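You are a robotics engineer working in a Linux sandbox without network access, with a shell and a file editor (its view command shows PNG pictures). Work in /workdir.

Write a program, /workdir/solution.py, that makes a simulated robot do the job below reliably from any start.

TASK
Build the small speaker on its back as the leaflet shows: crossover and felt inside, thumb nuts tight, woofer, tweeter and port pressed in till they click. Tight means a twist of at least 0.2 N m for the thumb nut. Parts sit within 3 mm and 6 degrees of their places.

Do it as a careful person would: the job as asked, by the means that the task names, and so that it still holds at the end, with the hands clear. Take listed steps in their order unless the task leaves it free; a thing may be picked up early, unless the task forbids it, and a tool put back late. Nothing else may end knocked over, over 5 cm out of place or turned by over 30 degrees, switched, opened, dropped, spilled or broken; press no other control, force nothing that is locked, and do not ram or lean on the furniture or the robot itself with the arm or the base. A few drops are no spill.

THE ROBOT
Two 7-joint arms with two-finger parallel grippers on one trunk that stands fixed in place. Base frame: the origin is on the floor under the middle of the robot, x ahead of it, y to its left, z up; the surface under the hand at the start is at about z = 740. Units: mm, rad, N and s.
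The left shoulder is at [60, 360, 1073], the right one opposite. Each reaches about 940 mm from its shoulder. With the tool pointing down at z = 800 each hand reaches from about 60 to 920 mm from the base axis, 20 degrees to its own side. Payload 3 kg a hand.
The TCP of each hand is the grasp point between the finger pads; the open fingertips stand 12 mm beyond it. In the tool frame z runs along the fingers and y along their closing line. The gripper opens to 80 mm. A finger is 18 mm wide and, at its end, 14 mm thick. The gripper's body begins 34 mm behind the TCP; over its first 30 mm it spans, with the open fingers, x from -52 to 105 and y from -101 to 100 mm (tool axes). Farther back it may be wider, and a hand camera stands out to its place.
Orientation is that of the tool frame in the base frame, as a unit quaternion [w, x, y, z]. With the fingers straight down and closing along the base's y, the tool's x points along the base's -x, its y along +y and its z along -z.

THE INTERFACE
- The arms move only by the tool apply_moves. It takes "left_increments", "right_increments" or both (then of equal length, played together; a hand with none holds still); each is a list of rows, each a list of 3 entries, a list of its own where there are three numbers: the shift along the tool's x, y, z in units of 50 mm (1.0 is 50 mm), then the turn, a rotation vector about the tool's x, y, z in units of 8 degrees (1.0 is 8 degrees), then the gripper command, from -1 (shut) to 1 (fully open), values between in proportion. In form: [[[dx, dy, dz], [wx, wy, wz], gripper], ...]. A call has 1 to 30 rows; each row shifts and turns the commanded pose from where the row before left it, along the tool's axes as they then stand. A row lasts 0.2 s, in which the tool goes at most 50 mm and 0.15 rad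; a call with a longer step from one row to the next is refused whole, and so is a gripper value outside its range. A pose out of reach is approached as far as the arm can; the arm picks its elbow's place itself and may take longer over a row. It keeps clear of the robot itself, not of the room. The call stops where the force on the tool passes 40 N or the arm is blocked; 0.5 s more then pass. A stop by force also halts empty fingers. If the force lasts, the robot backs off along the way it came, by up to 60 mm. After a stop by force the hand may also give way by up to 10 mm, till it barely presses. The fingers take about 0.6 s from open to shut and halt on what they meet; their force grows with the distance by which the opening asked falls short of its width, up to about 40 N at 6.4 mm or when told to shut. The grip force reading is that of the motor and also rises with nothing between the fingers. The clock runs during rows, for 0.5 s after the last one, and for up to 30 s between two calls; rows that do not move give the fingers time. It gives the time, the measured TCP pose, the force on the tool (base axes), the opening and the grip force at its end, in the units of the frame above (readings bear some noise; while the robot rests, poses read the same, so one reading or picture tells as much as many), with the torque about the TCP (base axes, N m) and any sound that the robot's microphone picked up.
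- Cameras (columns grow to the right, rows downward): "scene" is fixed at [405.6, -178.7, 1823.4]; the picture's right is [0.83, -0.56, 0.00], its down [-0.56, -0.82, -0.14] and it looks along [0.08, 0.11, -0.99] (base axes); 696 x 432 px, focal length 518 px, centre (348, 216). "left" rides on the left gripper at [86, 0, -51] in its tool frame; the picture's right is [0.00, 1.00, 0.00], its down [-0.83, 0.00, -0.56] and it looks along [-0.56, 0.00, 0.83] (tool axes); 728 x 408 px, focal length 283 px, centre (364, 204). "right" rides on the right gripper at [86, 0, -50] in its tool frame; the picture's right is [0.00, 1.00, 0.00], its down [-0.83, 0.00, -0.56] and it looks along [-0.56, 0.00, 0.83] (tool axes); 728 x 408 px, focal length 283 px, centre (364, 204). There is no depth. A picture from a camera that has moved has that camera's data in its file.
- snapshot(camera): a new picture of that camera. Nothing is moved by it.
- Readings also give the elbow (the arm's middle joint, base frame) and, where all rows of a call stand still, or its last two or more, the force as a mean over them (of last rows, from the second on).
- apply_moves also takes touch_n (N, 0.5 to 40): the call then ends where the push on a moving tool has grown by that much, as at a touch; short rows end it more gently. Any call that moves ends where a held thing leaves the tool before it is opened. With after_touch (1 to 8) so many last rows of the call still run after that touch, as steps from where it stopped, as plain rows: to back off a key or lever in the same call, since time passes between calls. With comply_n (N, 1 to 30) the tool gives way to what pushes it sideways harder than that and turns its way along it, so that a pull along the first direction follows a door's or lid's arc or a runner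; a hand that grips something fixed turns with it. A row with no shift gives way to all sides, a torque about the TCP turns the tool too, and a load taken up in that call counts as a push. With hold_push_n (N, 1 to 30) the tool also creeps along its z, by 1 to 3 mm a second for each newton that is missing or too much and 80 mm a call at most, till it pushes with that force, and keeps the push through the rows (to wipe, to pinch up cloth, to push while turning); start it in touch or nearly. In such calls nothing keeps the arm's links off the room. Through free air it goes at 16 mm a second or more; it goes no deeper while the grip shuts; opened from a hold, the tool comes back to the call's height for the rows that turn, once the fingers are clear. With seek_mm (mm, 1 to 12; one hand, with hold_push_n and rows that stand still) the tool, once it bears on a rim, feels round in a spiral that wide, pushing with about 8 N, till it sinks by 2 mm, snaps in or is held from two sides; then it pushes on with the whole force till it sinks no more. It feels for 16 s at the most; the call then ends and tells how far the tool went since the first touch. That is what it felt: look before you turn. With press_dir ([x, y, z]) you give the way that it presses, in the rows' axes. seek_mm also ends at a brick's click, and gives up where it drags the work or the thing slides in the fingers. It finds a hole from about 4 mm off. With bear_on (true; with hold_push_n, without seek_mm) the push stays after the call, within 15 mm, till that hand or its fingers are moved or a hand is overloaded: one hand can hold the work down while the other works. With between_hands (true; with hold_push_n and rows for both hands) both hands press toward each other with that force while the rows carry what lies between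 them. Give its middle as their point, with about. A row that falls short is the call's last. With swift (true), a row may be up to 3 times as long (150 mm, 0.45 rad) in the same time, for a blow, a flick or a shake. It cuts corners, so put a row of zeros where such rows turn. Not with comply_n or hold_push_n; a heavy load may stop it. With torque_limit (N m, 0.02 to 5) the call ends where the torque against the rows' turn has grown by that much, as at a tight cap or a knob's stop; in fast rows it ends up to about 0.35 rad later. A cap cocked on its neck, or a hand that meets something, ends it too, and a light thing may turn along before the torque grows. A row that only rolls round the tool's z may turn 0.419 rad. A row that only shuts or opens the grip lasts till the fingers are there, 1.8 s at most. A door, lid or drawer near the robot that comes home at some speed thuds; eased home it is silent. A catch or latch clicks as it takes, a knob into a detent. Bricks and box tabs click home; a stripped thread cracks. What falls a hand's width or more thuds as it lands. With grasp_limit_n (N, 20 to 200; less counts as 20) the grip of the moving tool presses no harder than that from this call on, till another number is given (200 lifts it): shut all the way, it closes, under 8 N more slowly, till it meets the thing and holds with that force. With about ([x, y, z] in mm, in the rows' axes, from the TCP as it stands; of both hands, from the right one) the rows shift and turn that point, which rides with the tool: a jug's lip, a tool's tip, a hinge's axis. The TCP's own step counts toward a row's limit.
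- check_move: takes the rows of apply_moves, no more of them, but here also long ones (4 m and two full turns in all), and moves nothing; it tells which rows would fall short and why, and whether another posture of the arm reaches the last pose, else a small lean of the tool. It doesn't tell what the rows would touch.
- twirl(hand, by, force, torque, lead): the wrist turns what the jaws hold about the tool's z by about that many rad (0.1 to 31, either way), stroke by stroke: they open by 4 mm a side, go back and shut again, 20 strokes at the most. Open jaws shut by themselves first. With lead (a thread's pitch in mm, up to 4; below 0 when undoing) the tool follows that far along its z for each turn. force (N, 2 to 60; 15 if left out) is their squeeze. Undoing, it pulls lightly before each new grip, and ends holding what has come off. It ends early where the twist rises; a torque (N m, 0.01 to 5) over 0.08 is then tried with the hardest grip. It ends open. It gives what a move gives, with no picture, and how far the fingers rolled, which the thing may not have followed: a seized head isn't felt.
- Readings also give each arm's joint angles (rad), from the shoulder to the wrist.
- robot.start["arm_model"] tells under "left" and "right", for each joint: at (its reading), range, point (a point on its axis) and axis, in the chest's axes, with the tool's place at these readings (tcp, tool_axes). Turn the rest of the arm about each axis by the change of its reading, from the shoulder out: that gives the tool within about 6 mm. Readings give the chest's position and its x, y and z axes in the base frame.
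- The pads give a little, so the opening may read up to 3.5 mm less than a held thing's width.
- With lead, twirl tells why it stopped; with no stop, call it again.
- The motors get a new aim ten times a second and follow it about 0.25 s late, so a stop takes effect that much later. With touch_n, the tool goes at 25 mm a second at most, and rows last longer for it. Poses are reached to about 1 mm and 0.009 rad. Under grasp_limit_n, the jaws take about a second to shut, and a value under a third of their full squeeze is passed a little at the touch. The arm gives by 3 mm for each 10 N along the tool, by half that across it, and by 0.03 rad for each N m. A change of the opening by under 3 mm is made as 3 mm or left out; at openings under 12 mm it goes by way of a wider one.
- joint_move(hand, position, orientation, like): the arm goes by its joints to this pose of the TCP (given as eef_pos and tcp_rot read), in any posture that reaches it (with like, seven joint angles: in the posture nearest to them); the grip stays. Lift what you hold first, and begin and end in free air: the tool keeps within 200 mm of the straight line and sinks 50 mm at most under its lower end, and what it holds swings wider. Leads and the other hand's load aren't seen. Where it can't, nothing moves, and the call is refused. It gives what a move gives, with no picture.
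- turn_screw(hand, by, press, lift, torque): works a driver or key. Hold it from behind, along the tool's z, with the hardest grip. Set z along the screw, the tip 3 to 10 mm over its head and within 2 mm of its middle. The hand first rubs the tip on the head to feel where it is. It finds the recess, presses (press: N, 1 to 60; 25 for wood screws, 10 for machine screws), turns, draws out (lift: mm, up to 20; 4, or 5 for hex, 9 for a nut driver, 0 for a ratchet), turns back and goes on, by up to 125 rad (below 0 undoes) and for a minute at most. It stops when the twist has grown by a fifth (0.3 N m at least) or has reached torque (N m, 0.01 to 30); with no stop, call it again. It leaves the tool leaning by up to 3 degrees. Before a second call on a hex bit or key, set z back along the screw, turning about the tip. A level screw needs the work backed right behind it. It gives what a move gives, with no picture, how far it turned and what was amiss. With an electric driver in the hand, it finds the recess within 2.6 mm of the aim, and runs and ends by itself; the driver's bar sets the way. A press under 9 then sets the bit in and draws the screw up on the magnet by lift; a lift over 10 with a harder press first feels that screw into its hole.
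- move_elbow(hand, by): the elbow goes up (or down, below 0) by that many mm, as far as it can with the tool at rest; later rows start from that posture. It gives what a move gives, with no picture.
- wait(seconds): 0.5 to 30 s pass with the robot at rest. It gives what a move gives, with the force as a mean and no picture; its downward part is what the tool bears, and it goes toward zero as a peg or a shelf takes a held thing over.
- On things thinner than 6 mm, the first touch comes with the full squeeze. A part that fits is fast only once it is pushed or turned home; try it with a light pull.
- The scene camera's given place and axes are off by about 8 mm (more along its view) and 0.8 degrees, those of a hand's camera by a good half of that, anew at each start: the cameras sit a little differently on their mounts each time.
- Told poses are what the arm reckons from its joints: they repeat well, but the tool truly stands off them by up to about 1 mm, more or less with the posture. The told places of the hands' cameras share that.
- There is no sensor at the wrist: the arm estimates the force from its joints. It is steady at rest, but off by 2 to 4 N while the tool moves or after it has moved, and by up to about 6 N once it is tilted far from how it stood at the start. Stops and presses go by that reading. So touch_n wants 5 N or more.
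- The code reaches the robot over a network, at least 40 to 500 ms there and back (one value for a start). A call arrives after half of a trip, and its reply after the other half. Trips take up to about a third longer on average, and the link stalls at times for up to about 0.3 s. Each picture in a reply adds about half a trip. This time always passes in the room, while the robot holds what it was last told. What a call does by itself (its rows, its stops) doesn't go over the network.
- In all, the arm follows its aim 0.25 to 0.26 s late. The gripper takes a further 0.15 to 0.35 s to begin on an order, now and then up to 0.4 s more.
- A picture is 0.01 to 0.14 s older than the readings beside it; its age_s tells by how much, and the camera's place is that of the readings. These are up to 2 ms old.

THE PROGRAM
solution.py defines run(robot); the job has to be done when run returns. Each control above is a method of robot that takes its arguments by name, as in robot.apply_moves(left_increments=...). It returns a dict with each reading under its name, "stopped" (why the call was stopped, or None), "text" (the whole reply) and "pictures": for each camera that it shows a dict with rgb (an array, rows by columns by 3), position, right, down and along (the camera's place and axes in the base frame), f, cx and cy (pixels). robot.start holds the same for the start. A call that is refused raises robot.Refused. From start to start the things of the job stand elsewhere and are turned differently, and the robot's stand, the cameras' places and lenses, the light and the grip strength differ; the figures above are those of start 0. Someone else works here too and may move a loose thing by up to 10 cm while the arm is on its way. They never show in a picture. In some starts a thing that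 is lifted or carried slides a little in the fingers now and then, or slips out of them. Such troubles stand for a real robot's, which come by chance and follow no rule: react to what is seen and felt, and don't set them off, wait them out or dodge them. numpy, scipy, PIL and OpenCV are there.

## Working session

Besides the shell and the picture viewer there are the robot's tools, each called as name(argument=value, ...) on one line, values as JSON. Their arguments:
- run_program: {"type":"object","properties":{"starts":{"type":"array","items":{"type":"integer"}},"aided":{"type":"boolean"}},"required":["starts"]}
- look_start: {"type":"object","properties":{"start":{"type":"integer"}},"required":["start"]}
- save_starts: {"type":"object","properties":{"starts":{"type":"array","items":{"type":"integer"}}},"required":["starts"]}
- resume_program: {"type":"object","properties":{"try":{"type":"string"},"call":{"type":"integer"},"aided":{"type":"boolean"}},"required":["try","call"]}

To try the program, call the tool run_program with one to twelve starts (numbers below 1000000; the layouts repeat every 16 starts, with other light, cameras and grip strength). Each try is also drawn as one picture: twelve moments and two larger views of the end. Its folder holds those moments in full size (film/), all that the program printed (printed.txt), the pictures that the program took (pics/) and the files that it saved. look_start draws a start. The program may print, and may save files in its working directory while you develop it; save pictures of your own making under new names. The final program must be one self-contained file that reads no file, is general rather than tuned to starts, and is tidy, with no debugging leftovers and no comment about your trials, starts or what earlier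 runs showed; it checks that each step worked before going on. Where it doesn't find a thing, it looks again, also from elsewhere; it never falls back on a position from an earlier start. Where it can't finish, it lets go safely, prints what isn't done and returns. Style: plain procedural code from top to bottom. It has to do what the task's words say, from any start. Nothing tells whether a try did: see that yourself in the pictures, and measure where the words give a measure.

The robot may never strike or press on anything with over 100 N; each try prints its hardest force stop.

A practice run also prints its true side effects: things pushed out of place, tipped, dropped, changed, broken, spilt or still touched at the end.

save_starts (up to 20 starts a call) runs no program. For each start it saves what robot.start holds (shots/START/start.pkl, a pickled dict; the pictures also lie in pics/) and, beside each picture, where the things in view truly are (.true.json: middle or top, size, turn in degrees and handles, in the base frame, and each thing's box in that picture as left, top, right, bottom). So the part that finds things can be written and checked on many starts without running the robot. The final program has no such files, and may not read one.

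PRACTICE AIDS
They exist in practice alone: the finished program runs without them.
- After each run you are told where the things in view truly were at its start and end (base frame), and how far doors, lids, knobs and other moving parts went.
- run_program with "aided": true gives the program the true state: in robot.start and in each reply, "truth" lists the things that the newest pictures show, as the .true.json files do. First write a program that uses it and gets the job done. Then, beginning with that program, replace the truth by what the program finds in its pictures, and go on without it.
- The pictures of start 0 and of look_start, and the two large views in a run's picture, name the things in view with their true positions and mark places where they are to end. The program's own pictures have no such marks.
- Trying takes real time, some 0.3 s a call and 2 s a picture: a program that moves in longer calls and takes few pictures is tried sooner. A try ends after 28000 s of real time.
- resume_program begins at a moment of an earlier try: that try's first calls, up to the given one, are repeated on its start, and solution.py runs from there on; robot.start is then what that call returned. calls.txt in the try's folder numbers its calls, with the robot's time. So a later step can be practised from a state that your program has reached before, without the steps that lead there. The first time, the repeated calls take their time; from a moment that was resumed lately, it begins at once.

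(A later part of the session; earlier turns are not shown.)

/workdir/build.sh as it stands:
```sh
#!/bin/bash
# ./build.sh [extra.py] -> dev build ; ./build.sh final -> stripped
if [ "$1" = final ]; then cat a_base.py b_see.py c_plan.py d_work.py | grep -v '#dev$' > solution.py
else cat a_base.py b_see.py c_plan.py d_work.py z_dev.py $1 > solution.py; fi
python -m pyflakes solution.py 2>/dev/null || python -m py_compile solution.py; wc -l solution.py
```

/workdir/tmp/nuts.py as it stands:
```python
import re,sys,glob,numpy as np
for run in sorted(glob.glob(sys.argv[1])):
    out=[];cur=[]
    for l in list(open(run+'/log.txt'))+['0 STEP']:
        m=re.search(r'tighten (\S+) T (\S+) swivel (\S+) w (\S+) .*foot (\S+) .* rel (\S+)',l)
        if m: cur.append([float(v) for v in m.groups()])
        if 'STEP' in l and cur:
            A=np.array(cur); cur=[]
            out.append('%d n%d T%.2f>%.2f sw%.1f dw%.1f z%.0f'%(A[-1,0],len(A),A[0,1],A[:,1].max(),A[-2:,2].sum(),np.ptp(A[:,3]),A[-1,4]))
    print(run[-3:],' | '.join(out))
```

run_program(starts=[127,124,128,129,130,131,132,133,134,135], aided=true)

```text
start 127: the program ran to its end; ended at 1517 s after 778 calls; force stops 0; side effects: none; picture: runs/038_start127/film.png
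truly, at the start (base frame, mm): speaker cabinet middle [740.0, -143.0, 789.0], turned -98.0 degrees; crossover board middle [533.0, -210.0, 754.0], turned -124.0 degrees; felt block middle [825.0, -6.0, 753.0], turned -81.0 degrees; baffle board middle [693.0, -318.0, 766.0], turned -87.0 degrees; woofer middle [501.0, 18.0, 759.0], turned 66.0 degrees; tweeter middle [741.0, -10.0, 752.0], turned 73.0 degrees; port tube middle [781.0, 99.0, 758.0], turned -73.0 degrees; thumb nut middle [550.0, -102.0, 747.0], turned 89.0 degrees; thumb nut middle [656.0, 66.0, 747.0], turned 50.0 degrees; thumb nut middle [518.0, -344.0, 747.0], turned 22.0 degrees; thumb nut middle [693.0, -444.0, 747.0], turned 131.0 degrees; lamp lens middle [622.0, 184.0, 754.0], turned -90.0 degrees; short glass valve middle [691.0, 255.0, 788.0], turned -90.0 degrees; control knob middle [622.0, 231.0, 754.0], turned -90.0 degrees; control knob middle [622.0, 278.0, 754.0], turned -90.0 degrees; metal valve middle [753.0, 195.0, 779.0], turned -90.0 degrees
truly, at the end (base frame, mm): speaker cabinet middle [707.0, -140.0, 789.0], turned -104.0 degrees; felt block middle [659.0, -128.0, 765.0], turned -104.0 degrees; baffle board middle [700.0, -138.0, 822.0], turned -104.0 degrees; woofer middle [658.0, -127.0, 816.0], turned 11.0 degrees; tweeter middle [756.0, -152.0, 823.0], turned 134.0 degrees; port tube middle [712.0, -141.0, 817.0], turned -116.0 degrees; thumb nut middle [609.0, -164.0, 834.0], turned 111.0 degrees; thumb nut middle [769.0, -205.0, 834.0], turned 84.0 degrees; thumb nut middle [632.0, -73.0, 834.0], turned 86.0 degrees; thumb nut middle [793.0, -114.0, 834.0], turned -143.0 degrees; baffle rest middle [671.0, -320.0, 751.0], turned -87.0 degrees; control knob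 middle [622.0, 325.0, 754.0], turned -90.0 degrees; control knob middle [622.0, 278.0, 754.0], turned -90.0 degrees; control knob middle [622.0, 231.0, 754.0], turned -90.0 degrees; short glass valve middle [691.0, 255.0, 788.0], turned -90.0 degrees; lamp lens middle [622.0, 184.0, 754.0], turned -90.0 degrees
crossover: the part did not go into its place
thumb nut 4: the nut is not where it was
port: the part did not go into its place
The speaker is built.

start 124: the program ran to its end; ended at 1257 s after 717 calls; force stops 0; side effects: none; picture: runs/038_start124/film.png
truly, at the start (base frame, mm): speaker cabinet middle [665.0, -125.0, 789.0], turned -90.0 degrees; crossover board middle [426.0, 12.0, 754.0], turned -139.0 degrees; felt block middle [568.0, 28.0, 753.0], turned -84.0 degrees; baffle board middle [699.0, -303.0, 766.0], turned -103.0 degrees; woofer middle [688.0, 95.0, 759.0], turned -50.0 degrees; tweeter middle [913.0, 114.0, 752.0], turned -144.0 degrees; port tube middle [772.0, 22.0, 758.0], turned 25.0 degrees; thumb nut middle [578.0, -309.0, 747.0], turned 80.0 degrees; thumb nut middle [496.0, -158.0, 747.0], turned 160.0 degrees; thumb nut middle [533.0, -308.0, 747.0], turned -164.0 degrees; thumb nut middle [469.0, -248.0, 747.0], turned 178.0 degrees; metal valve middle [703.0, 195.0, 779.0], turned -90.0 degrees; short glass valve middle [641.0, 255.0, 788.0], turned -90.0 degrees; transformer module middle [765.0, 195.0, 780.0], turned -90.0 degrees; tall glass valve middle [765.0, 255.0, 802.0], turned -90.0 degrees; transformer module middle [703.0, 255.0, 775.0], turned -90.0 degrees
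truly, at the end (base frame, mm): speaker cabinet middle [661.0, -111.0, 789.0], turned -113.0 degrees; baffle board middle [656.0, -109.0, 822.0], turned -113.0 degrees; woofer middle [615.0, -92.0, 816.0], turned -119.0 degrees; tweeter middle [709.0, -132.0, 823.0], turned -132.0 degrees; port tube middle [667.0, -114.0, 817.0], turned -88.0 degrees; thumb nut middle [751.0, -98.0, 834.0], turned 114.0 degrees; thumb nut middle [598.0, -33.0, 834.0], turned -177.0 degrees; thumb nut middle [561.0, -120.0, 834.0], turned -95.0 degrees; thumb nut middle [714.0, -184.0, 834.0], turned -161.0 degrees; baffle rest middle [678.0, -298.0, 751.0], turned -103.0 degrees; control knob middle [572.0, 325.0, 754.0], turned -90.0 degrees; control knob middle [572.0, 278.0, 754.0], turned -90.0 degrees; short glass valve middle [641.0, 255.0, 788.0], turned -90.0 degrees; control knob middle [572.0, 231.0, 754.0], turned -90.0 degrees; short glass valve middle [703.0, 315.0, 788.0], turned -90.0 degrees; lamp lens middle [572.0, 184.0, 754.0], turned -90.0 degrees
felt: the felt is not where it was
The speaker is built.

start 128: the program ran to its end; ended at 1281 s after 769 calls; force stops 0; side effects: none; picture: runs/038_start128/film.png
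truly, at the start (base frame, mm): speaker cabinet middle [621.0, -91.0, 789.0], turned -89.0 degrees; crossover board middle [608.0, 63.0, 754.0], turned 95.0 degrees; felt block middle [777.0, 34.0, 753.0], turned -25.0 degrees; baffle board middle [713.0, -259.0, 766.0], turned -102.0 degrees; woofer middle [779.0, -108.0, 759.0], turned -8.0 degrees; tweeter middle [688.0, 144.0, 752.0], turned -95.0 degrees; port tube middle [375.0, 70.0, 758.0], turned 104.0 degrees; thumb nut middle [699.0, 58.0, 747.0], turned 177.0 degrees; thumb nut middle [491.0, -257.0, 747.0], turned -178.0 degrees; thumb nut middle [478.0, -179.0, 747.0], turned -108.0 degrees; thumb nut middle [566.0, -258.0, 747.0], turned 108.0 degrees; metal valve middle [703.0, 245.0, 779.0], turned -90.0 degrees; short glass valve middle [641.0, 305.0, 788.0], turned -90.0 degrees; lamp lens middle [572.0, 234.0, 754.0], turned -90.0 degrees; transformer module middle [703.0, 305.0, 775.0], turned -90.0 degrees; transformer module middle [765.0, 245.0, 780.0], turned -90.0 degrees
truly, at the end (base frame, mm): speaker cabinet middle [623.0, -84.0, 789.0], turned -101.0 degrees; baffle board middle [618.0, -83.0, 822.0], turned -101.0 degrees; woofer middle [575.0, -75.0, 816.0], turned 16.0 degrees; tweeter middle [675.0, -94.0, 823.0], turned 144.0 degrees; port tube middle [629.0, -85.0, 817.0], turned 41.0 degrees; thumb nut middle [527.0, -112.0, 834.0], turned -47.0 degrees; thumb nut middle [690.0, -145.0, 834.0], turned -143.0 degrees; thumb nut middle [708.0, -52.0, 834.0], turned -61.0 degrees; thumb nut middle [545.0, -20.0, 834.0], turned 164.0 degrees; baffle rest middle [692.0, -255.0, 751.0], turned -102.0 degrees; control knob middle [572.0, 375.0, 754.0], turned -90.0 degrees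; control knob middle [572.0, 328.0, 754.0], turned -90.0 degrees; short glass valve middle [641.0, 305.0, 788.0], turned -90.0 degrees; control knob middle [572.0, 281.0, 754.0], turned -90.0 degrees; lamp lens middle [572.0, 234.0, 754.0], turned -90.0 degrees; short glass valve middle [703.0, 365.0, 788.0], turned -90.0 degrees
crossover: the crossover slipped out
felt: a move of the left hand ended early: stopped in row 6 (left hand): the held thing left the tool; the commanded pose is now the measured one
The speaker is built.

start 129: the program ran to its end; ended at 1276 s after 703 calls; force stops 0; side effects: none; picture: runs/038_start129/film.png
truly, at the start (base frame, mm): speaker cabinet middle [725.0, -220.0, 789.0], turned -91.0 degrees; crossover board middle [500.0, -131.0, 754.0], turned -111.0 degrees; felt block middle [848.0, -83.0, 753.0], turned -93.0 degrees; baffle board middle [773.0, -375.0, 766.0], turned -87.0 degrees; woofer middle [741.0, -36.0, 759.0], turned 60.0 degrees; tweeter middle [744.0, 56.0, 752.0], turned 80.0 degrees; port tube middle [592.0, 65.0, 758.0], turned 73.0 degrees; thumb nut middle [881.0, 53.0, 747.0], turned 37.0 degrees; thumb nut middle [577.0, -182.0, 747.0], turned -57.0 degrees; thumb nut middle [830.0, -485.0, 747.0], turned -113.0 degrees; thumb nut middle [536.0, -281.0, 747.0], turned -15.0 degrees; lamp lens middle [672.0, 134.0, 754.0], turned -90.0 degrees; control knob middle [672.0, 181.0, 754.0], turned -90.0 degrees; control knob middle [672.0, 228.0, 754.0], turned -90.0 degrees; short glass valve middle [741.0, 205.0, 788.0], turned -90.0 degrees; control knob middle [672.0, 275.0, 754.0], turned -90.0 degrees
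truly, at the end (base frame, mm): speaker cabinet middle [721.0, -218.0, 789.0], turned -98.0 degrees; baffle board middle [716.0, -216.0, 822.0], turned -98.0 degrees; woofer middle [672.0, -210.0, 816.0], turned 26.0 degrees; tweeter middle [773.0, -225.0, 823.0], turned -18.0 degrees; port tube middle [728.0, -218.0, 817.0], turned 25.0 degrees; thumb nut middle [627.0, -252.0, 834.0], turned 154.0 degrees; thumb nut middle [640.0, -159.0, 834.0], turned 8.0 degrees; thumb nut middle [804.0, -182.0, 834.0], turned 17.0 degrees; thumb nut middle [791.0, -275.0, 834.0], turned 39.0 degrees; baffle rest middle [752.0, -376.0, 751.0], turned -87.0 degrees; control knob middle [672.0, 275.0, 754.0], turned -90.0 degrees; control knob middle [672.0, 228.0, 754.0], turned -90.0 degrees; control knob middle [672.0, 181.0, 754.0], turned -90.0 degrees; short glass valve middle [741.0, 205.0, 788.0], turned -90.0 degrees; preamp chassis middle [750.0, 505.0, 792.0], turned -90.0 degrees
crossover: the crossover is not where it was
The speaker is built.

start 130: the program ran to its end; ended at 1057 s after 665 calls; force stops 1, the hardest at 40 N; side effects: none; picture: runs/038_start130/film.png
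truly, at the start (base frame, mm): speaker cabinet middle [648.0, -95.0, 789.0], turned -93.0 degrees; crossover board middle [455.0, -1.0, 754.0], turned -101.0 degrees; felt block middle [764.0, 30.0, 753.0], turned -78.0 degrees; baffle board middle [633.0, -276.0, 766.0], turned -89.0 degrees; woofer middle [524.0, 130.0, 759.0], turned 177.0 degrees; tweeter middle [725.0, 124.0, 752.0], turned -107.0 degrees; port tube middle [602.0, 100.0, 758.0], turned 158.0 degrees; thumb nut middle [663.0, 9.0, 747.0], turned -78.0 degrees; thumb nut middle [668.0, 89.0, 747.0], turned -166.0 degrees; thumb nut middle [786.0, -200.0, 747.0], turned -159.0 degrees; thumb nut middle [459.0, -103.0, 747.0], turned -42.0 degrees; short glass valve middle [641.0, 305.0, 788.0], turned -90.0 degrees; baffle rest middle [612.0, -277.0, 751.0], turned -89.0 degrees; short glass valve middle [703.0, 365.0, 788.0], turned -90.0 degrees; transformer module middle [703.0, 305.0, 775.0], turned -90.0 degrees; control knob middle [572.0, 281.0, 754.0], turned -90.0 degrees
truly, at the end (base frame, mm): speaker cabinet middle [646.0, -92.0, 789.0], turned -93.0 degrees; baffle board middle [640.0, -90.0, 822.0], turned -93.0 degrees; woofer middle [596.0, -88.0, 816.0], turned 128.0 degrees; tweeter middle [698.0, -94.0, 823.0], turned -145.0 degrees; port tube middle [652.0, -91.0, 817.0], turned 115.0 degrees; thumb nut middle [554.0, -133.0, 834.0], turned -19.0 degrees; thumb nut middle [720.0, -143.0, 834.0], turned -133.0 degrees; thumb nut middle [726.0, -49.0, 834.0], turned -92.0 degrees; thumb nut middle [560.0, -39.0, 834.0], turned -1.0 degrees; baffle rest middle [612.0, -277.0, 751.0], turned -89.0 degrees; control knob middle [572.0, 375.0, 754.0], turned -90.0 degrees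; control knob middle [572.0, 328.0, 754.0], turned -90.0 degrees; control knob middle [572.0, 281.0, 754.0], turned -90.0 degrees; short glass valve middle [641.0, 305.0, 788.0], turned -90.0 degrees; lamp lens middle [572.0, 234.0, 754.0], turned -90.0 degrees; short glass valve middle [703.0, 365.0, 788.0], turned -90.0 degrees
The speaker is built.

start 131: the program ran to its end; ended at 2231 s after 1062 calls; force stops 0; side effects: none; picture: runs/038_start131/film.png
truly, at the start (base frame, mm): speaker cabinet middle [782.0, -143.0, 789.0], turned 74.0 degrees; crossover board middle [867.0, 5.0, 754.0], turned -108.0 degrees; felt block middle [568.0, -18.0, 753.0], turned -88.0 degrees; baffle board middle [782.0, -316.0, 766.0], turned -91.0 degrees; woofer middle [680.0, 96.0, 759.0], turned 10.0 degrees; tweeter middle [773.0, 104.0, 752.0], turned -50.0 degrees; port tube middle [556.0, -121.0, 758.0], turned 68.0 degrees; thumb nut middle [519.0, 71.0, 747.0], turned 9.0 degrees; thumb nut middle [736.0, 8.0, 747.0], turned -153.0 degrees; thumb nut middle [643.0, -316.0, 747.0], turned 44.0 degrees; thumb nut middle [578.0, -378.0, 747.0], turned -93.0 degrees; baffle rest middle [761.0, -316.0, 751.0], turned -91.0 degrees; lamp lens middle [672.0, 184.0, 754.0], turned -90.0 degrees; control knob middle [672.0, 231.0, 754.0], turned -90.0 degrees; short glass valve middle [741.0, 255.0, 788.0], turned -90.0 degrees; control knob middle [672.0, 278.0, 754.0], turned -90.0 degrees
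truly, at the end (base frame, mm): speaker cabinet middle [678.0, -142.0, 789.0], turned 71.0 degrees; baffle board middle [684.0, -143.0, 822.0], turned 72.0 degrees; woofer middle [726.0, -157.0, 816.0], turned -56.0 degrees; tweeter middle [629.0, -125.0, 823.0], turned 176.0 degrees; port tube middle [673.0, -140.0, 817.0], turned 20.0 degrees; thumb nut middle [621.0, -72.0, 834.0], turned 31.0 degrees; thumb nut middle [778.0, -126.0, 834.0], turned -20.0 degrees; thumb nut middle [590.0, -161.0, 834.0], turned 80.0 degrees; thumb nut middle [747.0, -215.0, 834.0], turned -25.0 degrees; baffle rest middle [762.0, -316.0, 751.0], turned -91.0 degrees; control knob middle [672.0, 325.0, 754.0], turned -90.0 degrees; control knob middle [672.0, 278.0, 754.0], turned -90.0 degrees; control knob middle [672.0, 231.0, 754.0], turned -90.0 degrees; short glass valve middle [741.0, 255.0, 788.0], turned -90.0 degrees; lamp lens middle [672.0, 184.0, 754.0], turned -90.0 degrees
crossover: a move of the left hand ended early: stopped in row 5 (left hand): the held thing left the tool; the commanded pose is now the measured one
crossover: a move of the right hand ended early: stopped in row 7 (right hand): the held thing left the tool; the commanded pose is now the measured one
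crossover: the crossover sits badly in the fingers
crossover: the fingers missed the crossover
crossover: the crossover sits badly in the fingers
crossover: the crossover slipped out
crossover: the crossover slid in the fingers
felt: the felt sits badly in the fingers
thumb nut 1: the right hand did not get through: stopped in row 5 (right hand): the held thing left the tool; the commanded pose is now the measured one
woofer: the woofer sits badly in the fingers
The speaker is built.

start 132: the program ran to its end; ended at 1788 s after 909 calls; force stops 0; side effects: none; picture: runs/038_start132/film.png
truly, at the start (base frame, mm): speaker cabinet middle [643.0, -86.0, 789.0], turned -85.0 degrees; crossover board middle [795.0, -139.0, 754.0], turned -100.0 degrees; felt block middle [718.0, 126.0, 753.0], turned -162.0 degrees; baffle board middle [591.0, -308.0, 766.0], turned -85.0 degrees; woofer middle [435.0, 44.0, 759.0], turned -49.0 degrees; tweeter middle [625.0, 104.0, 752.0], turned -32.0 degrees; port tube middle [698.0, 49.0, 758.0], turned 72.0 degrees; thumb nut middle [542.0, -202.0, 747.0], turned -136.0 degrees; thumb nut middle [787.0, 12.0, 747.0], turned 137.0 degrees; thumb nut middle [409.0, -174.0, 747.0], turned -169.0 degrees; thumb nut middle [459.0, -37.0, 747.0], turned 14.0 degrees; short glass valve middle [641.0, 305.0, 788.0], turned -90.0 degrees; lamp lens middle [572.0, 234.0, 754.0], turned -90.0 degrees; control knob middle [572.0, 281.0, 754.0], turned -90.0 degrees; control knob middle [572.0, 328.0, 754.0], turned -90.0 degrees; baffle rest middle [570.0, -310.0, 751.0], turned -85.0 degrees
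truly, at the end (base frame, mm): speaker cabinet middle [639.0, -75.0, 789.0], turned -102.0 degrees; baffle board middle [633.0, -73.0, 822.0], turned -102.0 degrees; woofer middle [590.0, -63.0, 816.0], turned -136.0 degrees; tweeter middle [689.0, -85.0, 823.0], turned -84.0 degrees; port tube middle [644.0, -75.0, 817.0], turned 147.0 degrees; thumb nut middle [562.0, -10.0, 834.0], turned -81.0 degrees; thumb nut middle [542.0, -102.0, 834.0], turned 143.0 degrees; thumb nut middle [704.0, -137.0, 834.0], turned -155.0 degrees; thumb nut middle [725.0, -46.0, 834.0], turned 89.0 degrees; baffle rest middle [570.0, -310.0, 751.0], turned -85.0 degrees; control knob middle [572.0, 375.0, 754.0], turned -90.0 degrees; control knob middle [572.0, 328.0, 754.0], turned -90.0 degrees; short glass valve middle [641.0, 305.0, 788.0], turned -90.0 degrees; control knob middle [572.0, 281.0, 754.0], turned -90.0 degrees; lamp lens middle [572.0, 234.0, 754.0], turned -90.0 degrees; short glass valve middle [703.0, 365.0, 788.0], turned -90.0 degrees
thumb nut 2: the right hand did not get through: stopped in row 4 (right hand): the held thing left the tool; the commanded pose is now the measured one
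thumb nut 3: the right hand did not get through: stopped in row 5 (right hand): the held thing left the tool; the commanded pose is now the measured one
thumb nut 4: a move of the left hand ended early: stopped in row 8 (left hand): the held thing left the tool; the commanded pose is now the measured one
port: the right hand did not get through: stopped in row 5 (right hand): the held thing left the tool; the commanded pose is now the measured one
woofer: the right hand did not get through: stopped in row 5 (right hand): the held thing left the tool; the commanded pose is now the measured one
woofer: the woofer is not where it was
The speaker is built.

start 133: the program ran to its end; ended at 1408 s after 756 calls; force stops 0; side effects: none; picture: runs/038_start133/film.png
truly, at the start (base frame, mm): speaker cabinet middle [679.0, -117.0, 789.0], turned -96.0 degrees; crossover board middle [488.0, 18.0, 754.0], turned -119.0 degrees; felt block middle [710.0, 99.0, 753.0], turned 174.0 degrees; baffle board middle [642.0, -293.0, 766.0], turned -91.0 degrees; woofer middle [597.0, 120.0, 759.0], turned -95.0 degrees; tweeter middle [810.0, 97.0, 752.0], turned 166.0 degrees; port tube middle [449.0, -155.0, 758.0], turned -29.0 degrees; thumb nut middle [562.0, -1.0, 747.0], turned 31.0 degrees; thumb nut middle [780.0, -2.0, 747.0], turned 85.0 degrees; thumb nut middle [509.0, -177.0, 747.0], turned 131.0 degrees; metal valve middle [703.0, 245.0, 779.0], turned -90.0 degrees; short glass valve middle [641.0, 305.0, 788.0], turned -90.0 degrees; transformer module middle [765.0, 245.0, 780.0], turned -90.0 degrees; tall glass valve middle [765.0, 305.0, 802.0], turned -90.0 degrees; transformer module middle [703.0, 305.0, 775.0], turned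 -90.0 degrees; lamp lens middle [572.0, 234.0, 754.0], turned -90.0 degrees
truly, at the end (base frame, mm): speaker cabinet middle [679.0, -118.0, 789.0], turned -98.0 degrees; baffle board middle [673.0, -117.0, 822.0], turned -98.0 degrees; woofer middle [629.0, -111.0, 816.0], turned -143.0 degrees; tweeter middle [730.0, -124.0, 823.0], turned 123.0 degrees; port tube middle [685.0, -118.0, 817.0], turned -66.0 degrees; thumb nut middle [598.0, -59.0, 834.0], turned 118.0 degrees; thumb nut middle [585.0, -153.0, 834.0], turned -170.0 degrees; thumb nut middle [762.0, -82.0, 834.0], turned -135.0 degrees; thumb nut middle [749.0, -175.0, 834.0], turned 159.0 degrees; baffle rest middle [621.0, -293.0, 751.0], turned -91.0 degrees; control knob middle [572.0, 375.0, 754.0], turned -90.0 degrees; control knob middle [572.0, 328.0, 754.0], turned -90.0 degrees; short glass valve middle [641.0, 305.0, 788.0], turned -90.0 degrees; control knob middle [572.0, 281.0, 754.0], turned -90.0 degrees; lamp lens middle [572.0, 234.0, 754.0], turned -90.0 degrees; short glass valve middle [703.0, 365.0, 788.0], turned -90.0 degrees
crossover: a move of the right hand ended early: stopped in row 7 (right hand): the held thing left the tool; the commanded pose is now the measured one
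thumb nut 1: a move of the right hand ended early: stopped in row 4 (right hand): the held thing left the tool; the commanded pose is now the measured one
thumb nut 4: a move of the left hand ended early: stopped in row 4 (left hand): the held thing left the tool; the commanded pose is now the measured one
The speaker is built.

start 134: the program ran to its end; ended at 1164 s after 694 calls; force stops 0; side effects: none; picture: runs/038_start134/film.png
truly, at the start (base frame, mm): speaker cabinet middle [790.0, -118.0, 789.0], turned 85.0 degrees; crossover board middle [528.0, -50.0, 754.0], turned 139.0 degrees; felt block middle [834.0, 54.0, 753.0], turned -97.0 degrees; baffle board middle [805.0, -268.0, 766.0], turned -88.0 degrees; woofer middle [744.0, 23.0, 759.0], turned -22.0 degrees; tweeter middle [700.0, 151.0, 752.0], turned -58.0 degrees; port tube middle [619.0, 144.0, 758.0], turned -52.0 degrees; thumb nut middle [580.0, -245.0, 747.0], turned -152.0 degrees; thumb nut middle [774.0, 138.0, 747.0], turned -167.0 degrees; thumb nut middle [801.0, -409.0, 747.0], turned 164.0 degrees; thumb nut middle [619.0, -4.0, 747.0], turned 92.0 degrees; lamp lens middle [672.0, 234.0, 754.0], turned -90.0 degrees; control knob middle [672.0, 281.0, 754.0], turned -90.0 degrees; short glass valve middle [741.0, 305.0, 788.0], turned -90.0 degrees; control knob middle [672.0, 328.0, 754.0], turned -90.0 degrees; baffle rest middle [784.0, -269.0, 751.0], turned -88.0 degrees
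truly, at the end (base frame, mm): speaker cabinet middle [681.0, -124.0, 789.0], turned 78.0 degrees; baffle board middle [688.0, -125.0, 822.0], turned 78.0 degrees; woofer middle [731.0, -134.0, 816.0], turned -70.0 degrees; tweeter middle [632.0, -112.0, 823.0], turned -75.0 degrees; port tube middle [677.0, -122.0, 817.0], turned -105.0 degrees; thumb nut middle [758.0, -189.0, 834.0], turned -114.0 degrees; thumb nut middle [778.0, -97.0, 834.0], turned -141.0 degrees; thumb nut middle [616.0, -62.0, 834.0], turned -132.0 degrees; thumb nut middle [596.0, -154.0, 834.0], turned 126.0 degrees; baffle rest middle [784.0, -269.0, 751.0], turned -88.0 degrees; control knob middle [672.0, 375.0, 754.0], turned -90.0 degrees; control knob middle [672.0, 328.0, 754.0], turned -90.0 degrees; control knob middle [672.0, 281.0, 754.0], turned -90.0 degrees; lamp lens middle [672.0, 234.0, 754.0], turned -90.0 degrees; short glass valve middle [741.0, 305.0, 788.0], turned -90.0 degrees
crossover: the nut is not where it was
The speaker is built.

start 135: the program ran to its end; ended at 1981 s after 901 calls; force stops 1, the hardest at 40 N; side effects: none; picture: runs/038_start135/film.png
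truly, at the start (base frame, mm): speaker cabinet middle [673.0, -61.0, 789.0], turned -82.0 degrees; crossover board middle [437.0, -50.0, 754.0], turned 80.0 degrees; felt block middle [918.0, 185.0, 753.0], turned 72.0 degrees; baffle board middle [596.0, -235.0, 766.0], turned -89.0 degrees; woofer middle [725.0, 80.0, 759.0], turned 51.0 degrees; tweeter middle [519.0, -6.0, 752.0], turned -109.0 degrees; port tube middle [440.0, 116.0, 758.0], turned 91.0 degrees; thumb nut middle [459.0, 68.0, 747.0], turned 108.0 degrees; thumb nut middle [601.0, 105.0, 747.0], turned -140.0 degrees; thumb nut middle [754.0, -308.0, 747.0], turned -116.0 degrees; thumb nut middle [678.0, -415.0, 747.0], turned -22.0 degrees; lamp lens middle [572.0, 234.0, 754.0], turned -90.0 degrees; short glass valve middle [641.0, 305.0, 788.0], turned -90.0 degrees; control knob middle [572.0, 281.0, 754.0], turned -90.0 degrees; baffle rest middle [574.0, -236.0, 751.0], turned -89.0 degrees; metal valve middle [703.0, 245.0, 779.0], turned -90.0 degrees
truly, at the end (base frame, mm): speaker cabinet middle [668.0, -53.0, 789.0], turned -100.0 degrees; baffle board middle [661.0, -52.0, 822.0], turned -99.0 degrees; woofer middle [618.0, -45.0, 816.0], turned 112.0 degrees; tweeter middle [719.0, -62.0, 823.0], turned -158.0 degrees; port tube middle [673.0, -54.0, 817.0], turned 32.0 degrees; thumb nut middle [572.0, -85.0, 834.0], turned 78.0 degrees; thumb nut middle [752.0, -20.0, 834.0], turned -128.0 degrees; thumb nut middle [588.0, 8.0, 834.0], turned -96.0 degrees; thumb nut middle [736.0, -112.0, 834.0], turned 27.0 degrees; baffle rest middle [574.0, -236.0, 751.0], turned -89.0 degrees; control knob middle [572.0, 375.0, 754.0], turned -90.0 degrees; control knob middle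 [572.0, 328.0, 754.0], turned -90.0 degrees; short glass valve middle [641.0, 305.0, 788.0], turned -90.0 degrees; control knob middle [572.0, 281.0, 754.0], turned -90.0 degrees; lamp lens middle [572.0, 234.0, 754.0], turned -90.0 degrees; short glass valve middle [703.0, 365.0, 788.0], turned -90.0 degrees
felt: the left hand did not get down: stopped in row 5 (left hand): the force on the tool changed by as much as was asked; the commanded pose now lies on the row's line, as far along as the tool got
felt: the right hand did not get down: stopped in row 6 (right hand): the held thing left the tool; the commanded pose is now the measured one
thumb nut 2: a move of the right hand ended early: stopped in row 4 (right hand): the held thing left the tool; the commanded pose is now the measured one
thumb nut 2: a move of the right hand ended early: stopped in row 5 (right hand): the held thing left the tool; the commanded pose is now the measured one
thumb nut 4: a move of the right hand ended early: stopped in row 7 (right hand): the held thing left the tool; the commanded pose is now the measured one
The speaker is built.
```

```bash
cd /workdir; python tmp/nuts.py 'runs/038*'; grep -h "TROUBLE\|MOVED\|EXAMINE\|relocate\|picked\|in hand\|put down" runs/038_start131/log.txt | head -70 | cut -c1-210
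```

```text
124 2205 n18 T-0.01>0.43 sw4.0 dw0.0 z827 | 2230 n23 T0.01>0.53 sw2.5 dw1.7 z827 | 2215 n20 T0.02>0.56 sw9.5 dw0.0 z827 | 2205 n18 T-0.01>0.60 sw1.0 dw0.7 z827
127 2205 n18 T0.04>0.47 sw1.0 dw0.9 z827 | 2205 n18 T-0.09>0.50 sw0.5 dw0.9 z827 | 2210 n19 T-0.01>0.45 sw0.5 dw0.9 z827 | 2225 n22 T0.15>0.57 sw-0.5 dw1.5 z827
128 2205 n18 T-0.02>0.50 sw4.5 dw0.4 z827 | 2215 n20 T-0.10>0.57 sw0.5 dw0.7 z827 | 2220 n21 T0.22>0.40 sw0.5 dw0.9 z827 | 2205 n18 T0.09>0.49 sw0.0 dw0.9 z828
129 2205 n18 T-0.13>0.31 sw0.5 dw1.0 z827 | 2190 n15 T-0.07>0.32 sw2.0 dw0.7 z827 | 2235 n24 T-0.07>0.36 sw0.5 dw1.3 z827 | 2230 n23 T-0.13>0.41 sw0.0 dw1.3 z827
130 2200 n17 T0.13>0.47 sw0.5 dw0.8 z827 | 2205 n18 T0.11>0.44 sw0.5 dw1.1 z827 | 2205 n18 T0.07>0.38 sw0.0 dw1.1 z827 | 2220 n21 T0.02>0.39 sw0.0 dw1.6 z827
131 2215 n20 T0.09>0.34 sw0.5 dw1.1 z827 | 2225 n22 T0.09>0.37 sw0.0 dw1.5 z827 | 2210 n19 T-0.05>0.45 sw0.5 dw0.8 z827 | 2220 n21 T0.09>0.40 sw0.0 dw1.5 z827
132 2205 n18 T0.06>0.68 sw5.0 dw0.2 z827 | 2235 n24 T0.10>0.50 sw0.5 dw1.4 z827 | 2200 n17 T0.05>0.84 sw3.5 dw0.8 z827 | 2195 n16 T0.25>0.66 sw0.5 dw0.8 z827
133 2225 n22 T0.18>0.46 sw-0.5 dw1.5 z827 | 2220 n21 T0.21>0.56 sw0.5 dw1.2 z827 | 2200 n17 T0.17>0.53 sw0.0 dw0.7 z827 | 2190 n15 T0.23>0.81 sw0.0 dw0.7 z827
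134 2195 n16 T0.02>0.39 sw1.5 dw1.0 z827 | 2220 n21 T-0.08>0.33 sw0.5 dw0.7 z827 | 2210 n19 T0.12>0.45 sw0.0 dw1.0 z827 | 2210 n19 T0.02>0.55 sw0.5 dw1.0 z827
135 2200 n17 T0.21>0.70 sw4.0 dw0.0 z827 | 2190 n15 T0.19>0.46 sw4.0 dw0.0 z827 | 2230 n23 T0.25>0.48 sw7.0 dw1.4 z827 | 2215 n20 T0.09>0.69 sw1.0 dw0.8 z827
  43.8 relocate felt [566. -17. 740.  90.   0.   0.]  10.8 right [566.6 -17.  759.    0.    0.4  -0. ] 18.0
  65.3 picked felt right [569.3 -17.3 759.    2.    0.4   0. ] err [ 0.4 -0.1  0.4 -0.1  0.1 -0.1] width 55.7 [0.9, 0.4, 0.1]
  81.2 put down felt [490.5 -24.7 759.5  32.    0.3   0.2] z 759.5 [0.6, 1.4, -0.1]
  85.0 relocate port [ 554. -118.  740.    0.    0.    0.]  11.2 left [ 554.  -118.   776.   -43.3   -0.     0. ] 34.0
 107.5 picked port left [ 557.4 -121.4  776.   -43.3   -0.     0. ] err [-0.3  0.4 -0.6 -0.   0.1  0.1] width 29.9 [-0.2, 0.7, 0.9]
 121.9 put down port [ 460.  -145.   775.4  -43.3   -0.     0. ] z 775.3 [0.5, 0.2, 1.6]
 152.1    MOVED speaker cabinet [ 781. -142.  789.] -> [ 681. -141.  789.] yaw 74.0 74.0 tilt 0 hands [ 430.   380.  1049.9] [ 597.5 -117.1  813.8]
 161.5 relocate crossover [866.   7. 740.  72.   0.   0.]  3.8 left [ 861.6    8.2  766.9 -195.7   41.5  -11.7] 12.0
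 192.4 picked crossover left [ 862.9    6.8  766.9 -195.4   41.6  -11.5] err [-0.5  0.  -0.4  0.2 -0.   0.1] width 23.7 [-0.7, 0.0, 2.3]
 194.2 TROUBLE crossover a move of the left hand ended early: stopped in row 5 (left hand): the held thing left the tool; the commanded pose is now the measured one
 255.2 EXAMINE crossover [864.6   5.7 740.   66.5   0.    0. ] [-1.4  0.7  0.   0.5] tilt 0
 255.2 relocate crossover [864.6   5.7 740.   66.5   0.    0. ]  4.0 left [ 860.1    6.8  766.9 -194.7   41.7  -11. ] 12.8
 291.9 picked crossover left [ 861.8    7.   766.9 -194.8   41.7  -11. ] err [ 0.4 -0.2 -0.2 -0.  -0.2 -0.1] width 23.5 [-1.1, 1.6, 2.0]
 313.7 put down crossover [ 501.  -262.7  766.6 -209.8   37.4  -21.4] z 766.6 [-1.9, 1.3, 1.0]
 343.0 picked crossover right [ 506.4 -265.5  770.    51.2   -0.    -0. ] err [-0.6 -0.2 -0.4 -0.1 -0.2 -0.2] width 23.7 [0.6, 0.7, 0.8]
 343.0 in hand crossover [ 506.3 -265.7  740.7   51.3    0.     0. ] moved [ 0.2 -0.2  0.   0.1  0.   0. ] match 0.79 sunk 0.42 err [ 0.3 -0.7  0.7  0.3] tilt 0
 345.9    MOVED crossover board [ 506. -265.  754.] -> [ 476. -246.  757.] yaw -129.0 -142.0 tilt 112 hands [ 430.2  379.8 1050.1] [ 506.4 -266.1  900.5]
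 345.9 TROUBLE crossover a move of the right hand ended early: stopped in row 7 (right hand): the held thing left the tool; the commanded pose is now the measured one
 413.1 EXAMINE crossover [ 476.2 -245.7  740.    38.3    0.     0. ] [ 0.2  0.3 -2.   0.3] tilt 111
 438.9 picked crossover right [ 476.2 -245.7  770.    38.3   -0.    -0. ] err [ 0.2  0.2  0.7 -0.1  0.  -0.1] width 30.2 [-1.3, 0.8, 3.7]
 438.9 in hand crossover [ 476.  -245.3  740.5   38.8    0.     0. ] moved [-0.3 -0.5  0.   0.4  0.   0. ] match 0.27 sunk 0.35 err [ 1.  -0.3 -2.5  0.8] tilt 110
 449.2 in hand crossover [ 643.2 -129.2  852.3   71.4    0.     0. ] moved [ 1.6 -0.8  0.  -2.6  0.   0. ] match 0.27 sunk 0.40 err [ 3.2 -0.2  0.3 -1.6] tilt 103
 449.2 TROUBLE crossover the crossover sits badly in the fingers
 465.9 put down crossover [ 505.4 -264.6  770.2   22.9   -0.    -0. ] z 774.8 [1.2, 0.5, 0.3]
 523.5 EXAMINE crossover [ 509.6 -258.6  740.7   23.8   -7.3   17.6] [ 7.4  2.2 -2.1  0.8] tilt 111
 523.5 relocate crossover [ 509.6 -258.6  740.7   23.8   -7.3   17.6]  9.7 right [ 512.2 -266.1  766.1  -38.6    1.4   10.8] 24.8
 547.2 picked crossover right [ 512.2 -266.1  766.1  -38.6    1.4   10.8] err [-0.4  0.6 -0.2  0.1  0.1 -0. ] width 0.0 [-0.9, 1.2, 0.1]
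 547.2 TROUBLE crossover the fingers missed the crossover
 608.4 EXAMINE crossover [ 477.6 -261.4  740.    35.4    0.     0. ] [-0.4 -0.4 -2.   0.4] tilt 111
 632.5 picked crossover right [ 477.6 -261.4  770.    35.4   -0.    -0. ] err [-0.3  0.1  0.1  0.1  0.2 -0.2] width 30.2 [-1.0, 0.8, -0.1]
 632.5 in hand crossover [ 476.4 -261.4  740.4   35.7    0.     0. ] moved [-0.6 -0.6  0.   0.3  0.   0. ] match 0.18 sunk 0.26 err [-0.6 -1.4 -2.6  0.7] tilt 111
 632.5 TROUBLE crossover the crossover sits badly in the fingers
 643.7    MOVED crossover board [ 504. -264.  886.] -> [ 549. -360.  755.] yaw -160.0 -131.0 tilt 1 hands [ 429.9  379.7 1049.9] [ 505.2 -265.6  825.9]
 646.9 put down crossover [ 505.  -265.   770.1   20.4   -0.    -0. ] z 770.1 [0.6, 1.7, 0.6]
 646.9 TROUBLE crossover the crossover slipped out
 708.0 EXAMINE crossover [ 548.2 -359.   740.    49.5    0.     0. ] [-0.8  1.   0.   0.5] tilt 0
 731.5 picked crossover right [ 548.6 -358.8  770.   -40.4   -0.    -0. ] err [-0.6 -0.3  0.2  0.2  0.2 -0.2] width 23.7 [0.7, 1.9, 0.9]
 731.5 in hand crossover [ 548.9 -359.4  740.1   49.4    0.     0. ] moved [ 0.8 -0.7  0.  -0.2  0.   0. ] match 0.86 sunk 0.31 err [-0.1  0.6  0.1  0.4] tilt 0
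 739.6 in hand crossover [ 643.2 -128.5  852.4   70.1    0.     0. ] moved [-0.1  0.2  0.  -3.9  0.   0. ] match 0.67 sunk 0.60 err [0.2 0.5 1.4 0.1] tilt 0
 739.6 TROUBLE crossover the crossover slid in the fingers
 755.7 put down crossover [ 519.  -310.1  770.2    4.8   -0.    -0. ] z 771.2 [-1.2, 1.8, 0.9]
 815.8 EXAMINE crossover [ 519.3 -309.3  740.    90.1    0.     0. ] [-0.7  0.7  0.   0.1] tilt 0
 836.1 picked crossover right [ 519.8 -309.7  770.     0.3   -0.    -0. ] err [ 0.2 -0.2 -0.2  0.1 -0.2 -0.1] width 23.7 [-1.4, 2.0, 1.4]
 836.1 in hand crossover [ 520.  -309.5  740.4   90.2    0.     0. ] moved [-0.1 -0.   0.  -0.1  0.   0. ] match 0.81 sunk 0.30 err [-0.   0.5  0.4  0.2] tilt 0
 844.7 in hand crossover [ 643.1 -129.   852.8   73.5    0.     0. ] moved [ 0.8 -0.   0.  -0.4  0.   0. ] match 0.81 sunk 0.35 err [ 1.1  0.   0.8 -0.5] tilt 0
 881.2 picked felt right [490.3 -24.1 768.   32.2  -0.   -0. ] err [ 0.5  0.7  0.3 -0.3  0.1  0.1] width 55.2 [-0.1, 2.2, 1.4]
 881.2 in hand felt [490.2 -23.8 740.6 122.    0.    0. ] moved [-0.5 -0.4  0.  -0.2  0.   0. ] match 0.89 sunk 0.41 err [ 0.2  0.2  0.6 -0. ] tilt 0
 891.8 in hand felt [ 726.7 -155.3  852.    74.3    0.     0. ] moved [-2.9 -1.1  0.   0.3  0.   0. ] match 0.49 sunk 0.96 err [-2.3 -0.3  4.   0.3] tilt 0
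 891.8 TROUBLE felt the felt sits badly in the fingers
 913.7 put down felt [490.5 -24.6 768.3  32.3  -0.   -0. ] z 772.6 [-0.6, 0.5, 0.0]
 974.6 EXAMINE felt [488.6 -23.5 740.  122.3   0.    0. ] [-1.4  1.5  0.   0.3] tilt 0
 998.9 picked felt right [489.8 -23.8 768.   32.   -0.   -0. ] err [-0.  -0.1  0.3  0.  -0.3  0. ] width 55.2 [-0.7, 2.1, 0.4]
 998.9 in hand felt [489.4 -23.3 740.6 122.2   0.    0. ] moved [ 0.  -0.1  0.   0.2  0.   0. ] match 0.92 sunk 0.46 err [0.4 0.7 0.6 0.2] tilt 0
1008.1 in hand felt [ 729.1 -153.9  852.2   73.8    0.     0. ] moved [ 0.3 -0.1  0.  -0.2  0.   0. ] match 0.96 sunk 0.54 err [ 1.1  0.1  0.2 -0.2] tilt 0
1048.9 picked baffle right [ 794.  -315.8  768.   -91.3   -0.    -0. ] err [0.7 0.7 0.5 0.2 0.  0. ] width 60.6 [0.4, 1.2, 0.7]
1048.9 in hand baffle [ 783.7 -316.2  762.3  268.7    0.     0. ] moved [ 0.5 -1.9  0.  -0.   0.   0. ] match 0.55 sunk 0.11 err [ 0.7 -0.2  0.8 -0.3] tilt 0
1062.9 in hand baffle [ 686.  -141.3  852.2  433.7    0.     0. ] moved [-0.  -0.1  0.  -0.4  0.   0. ] match 0.68 sunk 0.14 err [ 0.   0.7  0.7 -0.3] tilt 0
1098.8 picked nut right [ 643.3 -315.2  754.5    5.    -0.    -0. ] err [ 0.4 -0.   0.   0.   0.2  0.1] width 24.0 [0.0, 1.2, -0.1]
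1098.8 in hand nut [ 643.5 -314.9  740.1    0.     0.     0. ] moved [-0.2 -0.1  0.   0.   0.   0. ] match 0.93 sunk 0.31 err [0.5 0.1 0.1 0. ] tilt 0
1105.5    MOVED thumb nut [ 579. -379.  747.] -> [ 630. -304.  747.] yaw -94.0 33.0 tilt 0 hands [ 429.9  379.8 1050.5] [ 611.5 -286.9  901.2]
1105.5    MOVED thumb nut [ 642. -315.  893.] -> [ 579. -379.  747.] yaw 44.0 -94.0 tilt 0 hands [ 429.9  379.8 1050.5] [ 611.5 -286.9  901.2]
1105.5 TROUBLE thumb nut 1 the right hand did not get through: stopped in row 5 (right hand): the held thing left the tool; the commanded pose is now the measured one
1160.9 EXAMINE nut [ 629.4 -302.9  740.     0.     0.     0. ] [-0.6  1.1  0.   0. ] tilt 0
1188.5 picked nut right [519.4  71.7 754.5  45.   -0.   -0. ] err [-0.1  0.1  0.6 -0.1  0.1 -0.2] width 23.8 [-0.9, 1.5, 0.6]
1188.5 in hand nut [519.2  72.7 739.8   0.    0.    0. ] moved [ 0.1 -0.1  0.   0.   0.   0. ] match 0.96 sunk 0.28 err [ 0.2  0.7 -0.2  0. ] tilt 0
1199.3 in hand nut [618.4 -73.  852.1  55.    0.    0. ] moved [-0.  0.  0.  0.  0.  0.] match 0.87 sunk 0.31 err [-0.6  1.   0.1  0. ] tilt 0
1401.0 picked nut right [ 579.3 -378.8  754.5    0.    -0.    -0. ] err [ 0.2 -0.7 -0.9 -0.2 -0.1 -0.1] width 24.3 [-1.4, 1.7, 0.5]
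1401.0 in hand nut [ 579.6 -379.2  740.3    0.     0.     0. ] moved [ 0.1 -0.1  0.   0.   0.   0. ] match 0.91 sunk 0.33 err [0.6 0.8 0.3 0. ] tilt 0
1413.4 in hand nut [ 751.7 -210.6  852.3  100.     0.     0. ] moved [0.1 0.  0.  0.  0.  0. ] match 0.91 sunk 0.29 err [-0.3  0.4  0.3  0. ] tilt 0
1593.0 picked nut right [ 629.8 -303.6  754.5   20.    -0.    -0. ] err [-0.5 -0.1 -0.7  0.1  0.1  0.1] width 23.7 [0.1, 1.4, -0.8]
```

```bash
cd /workdir && ./build.sh final && cp solution.py tmp/final_038.py; ls -d runs/0[23]*_start* | wc -l; for n in crossover felt baffle; do echo "== $n"; grep -H "EXAMINE $n" runs/0[23]*/log.txt | awk '{print $1, $NF}' | sed 's/log.txt:[ 0-9.]*//' | awk '{printf "%s:%s ", substr($1,6), $NF}'; echo; done
```

```text
1481 solution.py
84
== crossover
028_start55/:runs/028_start55/ 028_start62/:runs/028_start62/ 032_start53/:runs/032_start53/ 032_start63/:runs/032_start63/ 032_start65/:runs/032_start65/ 032_start65/:runs/032_start65/ 032_start71/:runs/032_start71/ 032_start71/:runs/032_start71/ 034_start34/:runs/034_start34/ 034_start34/:runs/034_start34/ 034_start38/:runs/034_start38/ 034_start38/:runs/034_start38/ 034_start40/:runs/034_start40/ 034_start40/:runs/034_start40/ 034_start40/:runs/034_start40/ 034_start42/:runs/034_start42/ 034_start42/:runs/034_start42/ 034_start42/:runs/034_start42/ 034_start42/:runs/034_start42/ 034_start47/:runs/034_start47/ 034_start47/:runs/034_start47/ 034_start47/:runs/034_start47/ 036_start112/:runs/036_start112/ 036_start119/:runs/036_start119/ 037_start114/:runs/037_start114/ 037_start114/:runs/037_start114/ 037_start123/:runs/037_start123/ 038_start127/:runs/038_start127/ 038_start128/:runs/038_start128/ 038_start129/:runs/038_start129/ 038_start131/:runs/038_start131/ 038_start131/:runs/038_start131/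 038_start131/:runs/038_start131/ 038_start131/:runs/038_start131/ 038_start131/:runs/038_start131/ 038_start131/:runs/038_start131/ 038_start133/:runs/038_start133/ 
== felt
028_start48/:runs/028_start48/ 028_start48/:runs/028_start48/ 028_start48/:runs/028_start48/ 028_start55/:runs/028_start55/ 028_start57/:runs/028_start57/ 028_start60/:runs/028_start60/ 028_start61/:runs/028_start61/ 028_start62/:runs/028_start62/ 028_start62/:runs/028_start62/ 028_start62/:runs/028_start62/ 028_start62/:runs/028_start62/ 032_start50/:runs/032_start50/ 032_start52/:runs/032_start52/ 032_start52/:runs/032_start52/ 032_start52/:runs/032_start52/ 032_start52/:runs/032_start52/ 032_start52/:runs/032_start52/ 032_start52/:runs/032_start52/ 032_start52/:runs/032_start52/ 032_start52/:runs/032_start52/ 032_start52/:runs/032_start52/ 032_start52/:runs/032_start52/ 032_start52/:runs/032_start52/ 032_start52/:runs/032_start52/ 032_start52/:runs/032_start52/ 032_start52/:runs/032_start52/ 032_start52/:runs/032_start52/ 032_start52/:runs/032_start52/ 032_start52/:runs/032_start52/ 032_start52/:runs/032_start52/ 032_start52/:runs/032_start52/ 032_start52/:runs/032_start52/ 032_start52/:runs/032_start52/ 032_start52/:runs/032_start52/ 032_start52/:runs/032_start52/ 032_start52/:runs/032_start52/ 032_start52/:runs/032_start52/ 032_start52/:runs/032_start52/ 032_start52/:runs/032_start52/ 032_start52/:runs/032_start52/ 032_start58/:runs/032_start58/ 032_start65/:runs/032_start65/ 034_start38/:runs/034_start38/ 034_start38/:runs/034_start38/ 034_start42/:runs/034_start42/ 034_start42/:runs/034_start42/ 035_start38/:runs/035_start38/ 035_start38/:runs/035_start38/ 035_start38/:runs/035_start38/ 035_start38/:runs/035_start38/ 035_start38/:runs/035_start38/ 035_start38/:runs/035_start38/ 035_start38/:runs/035_start38/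 035_start38/:runs/035_start38/ 035_start38/:runs/035_start38/ 035_start38/:runs/035_start38/ 035_start38/:runs/035_start38/ 035_start38/:runs/035_start38/ 035_start38/:runs/035_start38/ 035_start42/:runs/035_start42/ 036_start112/:runs/036_start112/ 036_start124/:runs/036_start124/ 037_start118/:runs/037_start118/ 037_start118/:runs/037_start118/ 037_start123/:runs/037_start123/ 037_start127/:runs/037_start127/ 037_start127/:runs/037_start127/ 038_start124/:runs/038_start124/ 038_start128/:runs/038_start128/ 038_start131/:runs/038_start131/ 038_start135/:runs/038_start135/ 038_start135/:runs/038_start135/ 
== baffle
028_start55/:runs/028_start55/ 028_start55/:runs/028_start55/ 028_start55/:runs/028_start55/ 028_start55/:runs/028_start55/ 028_start57/:runs/028_start57/ 028_start57/:runs/028_start57/ 032_start59/:runs/032_start59/ 032_start71/:runs/032_start71/ 034_start38/:runs/034_start38/ 034_start42/:runs/034_start42/ 
```

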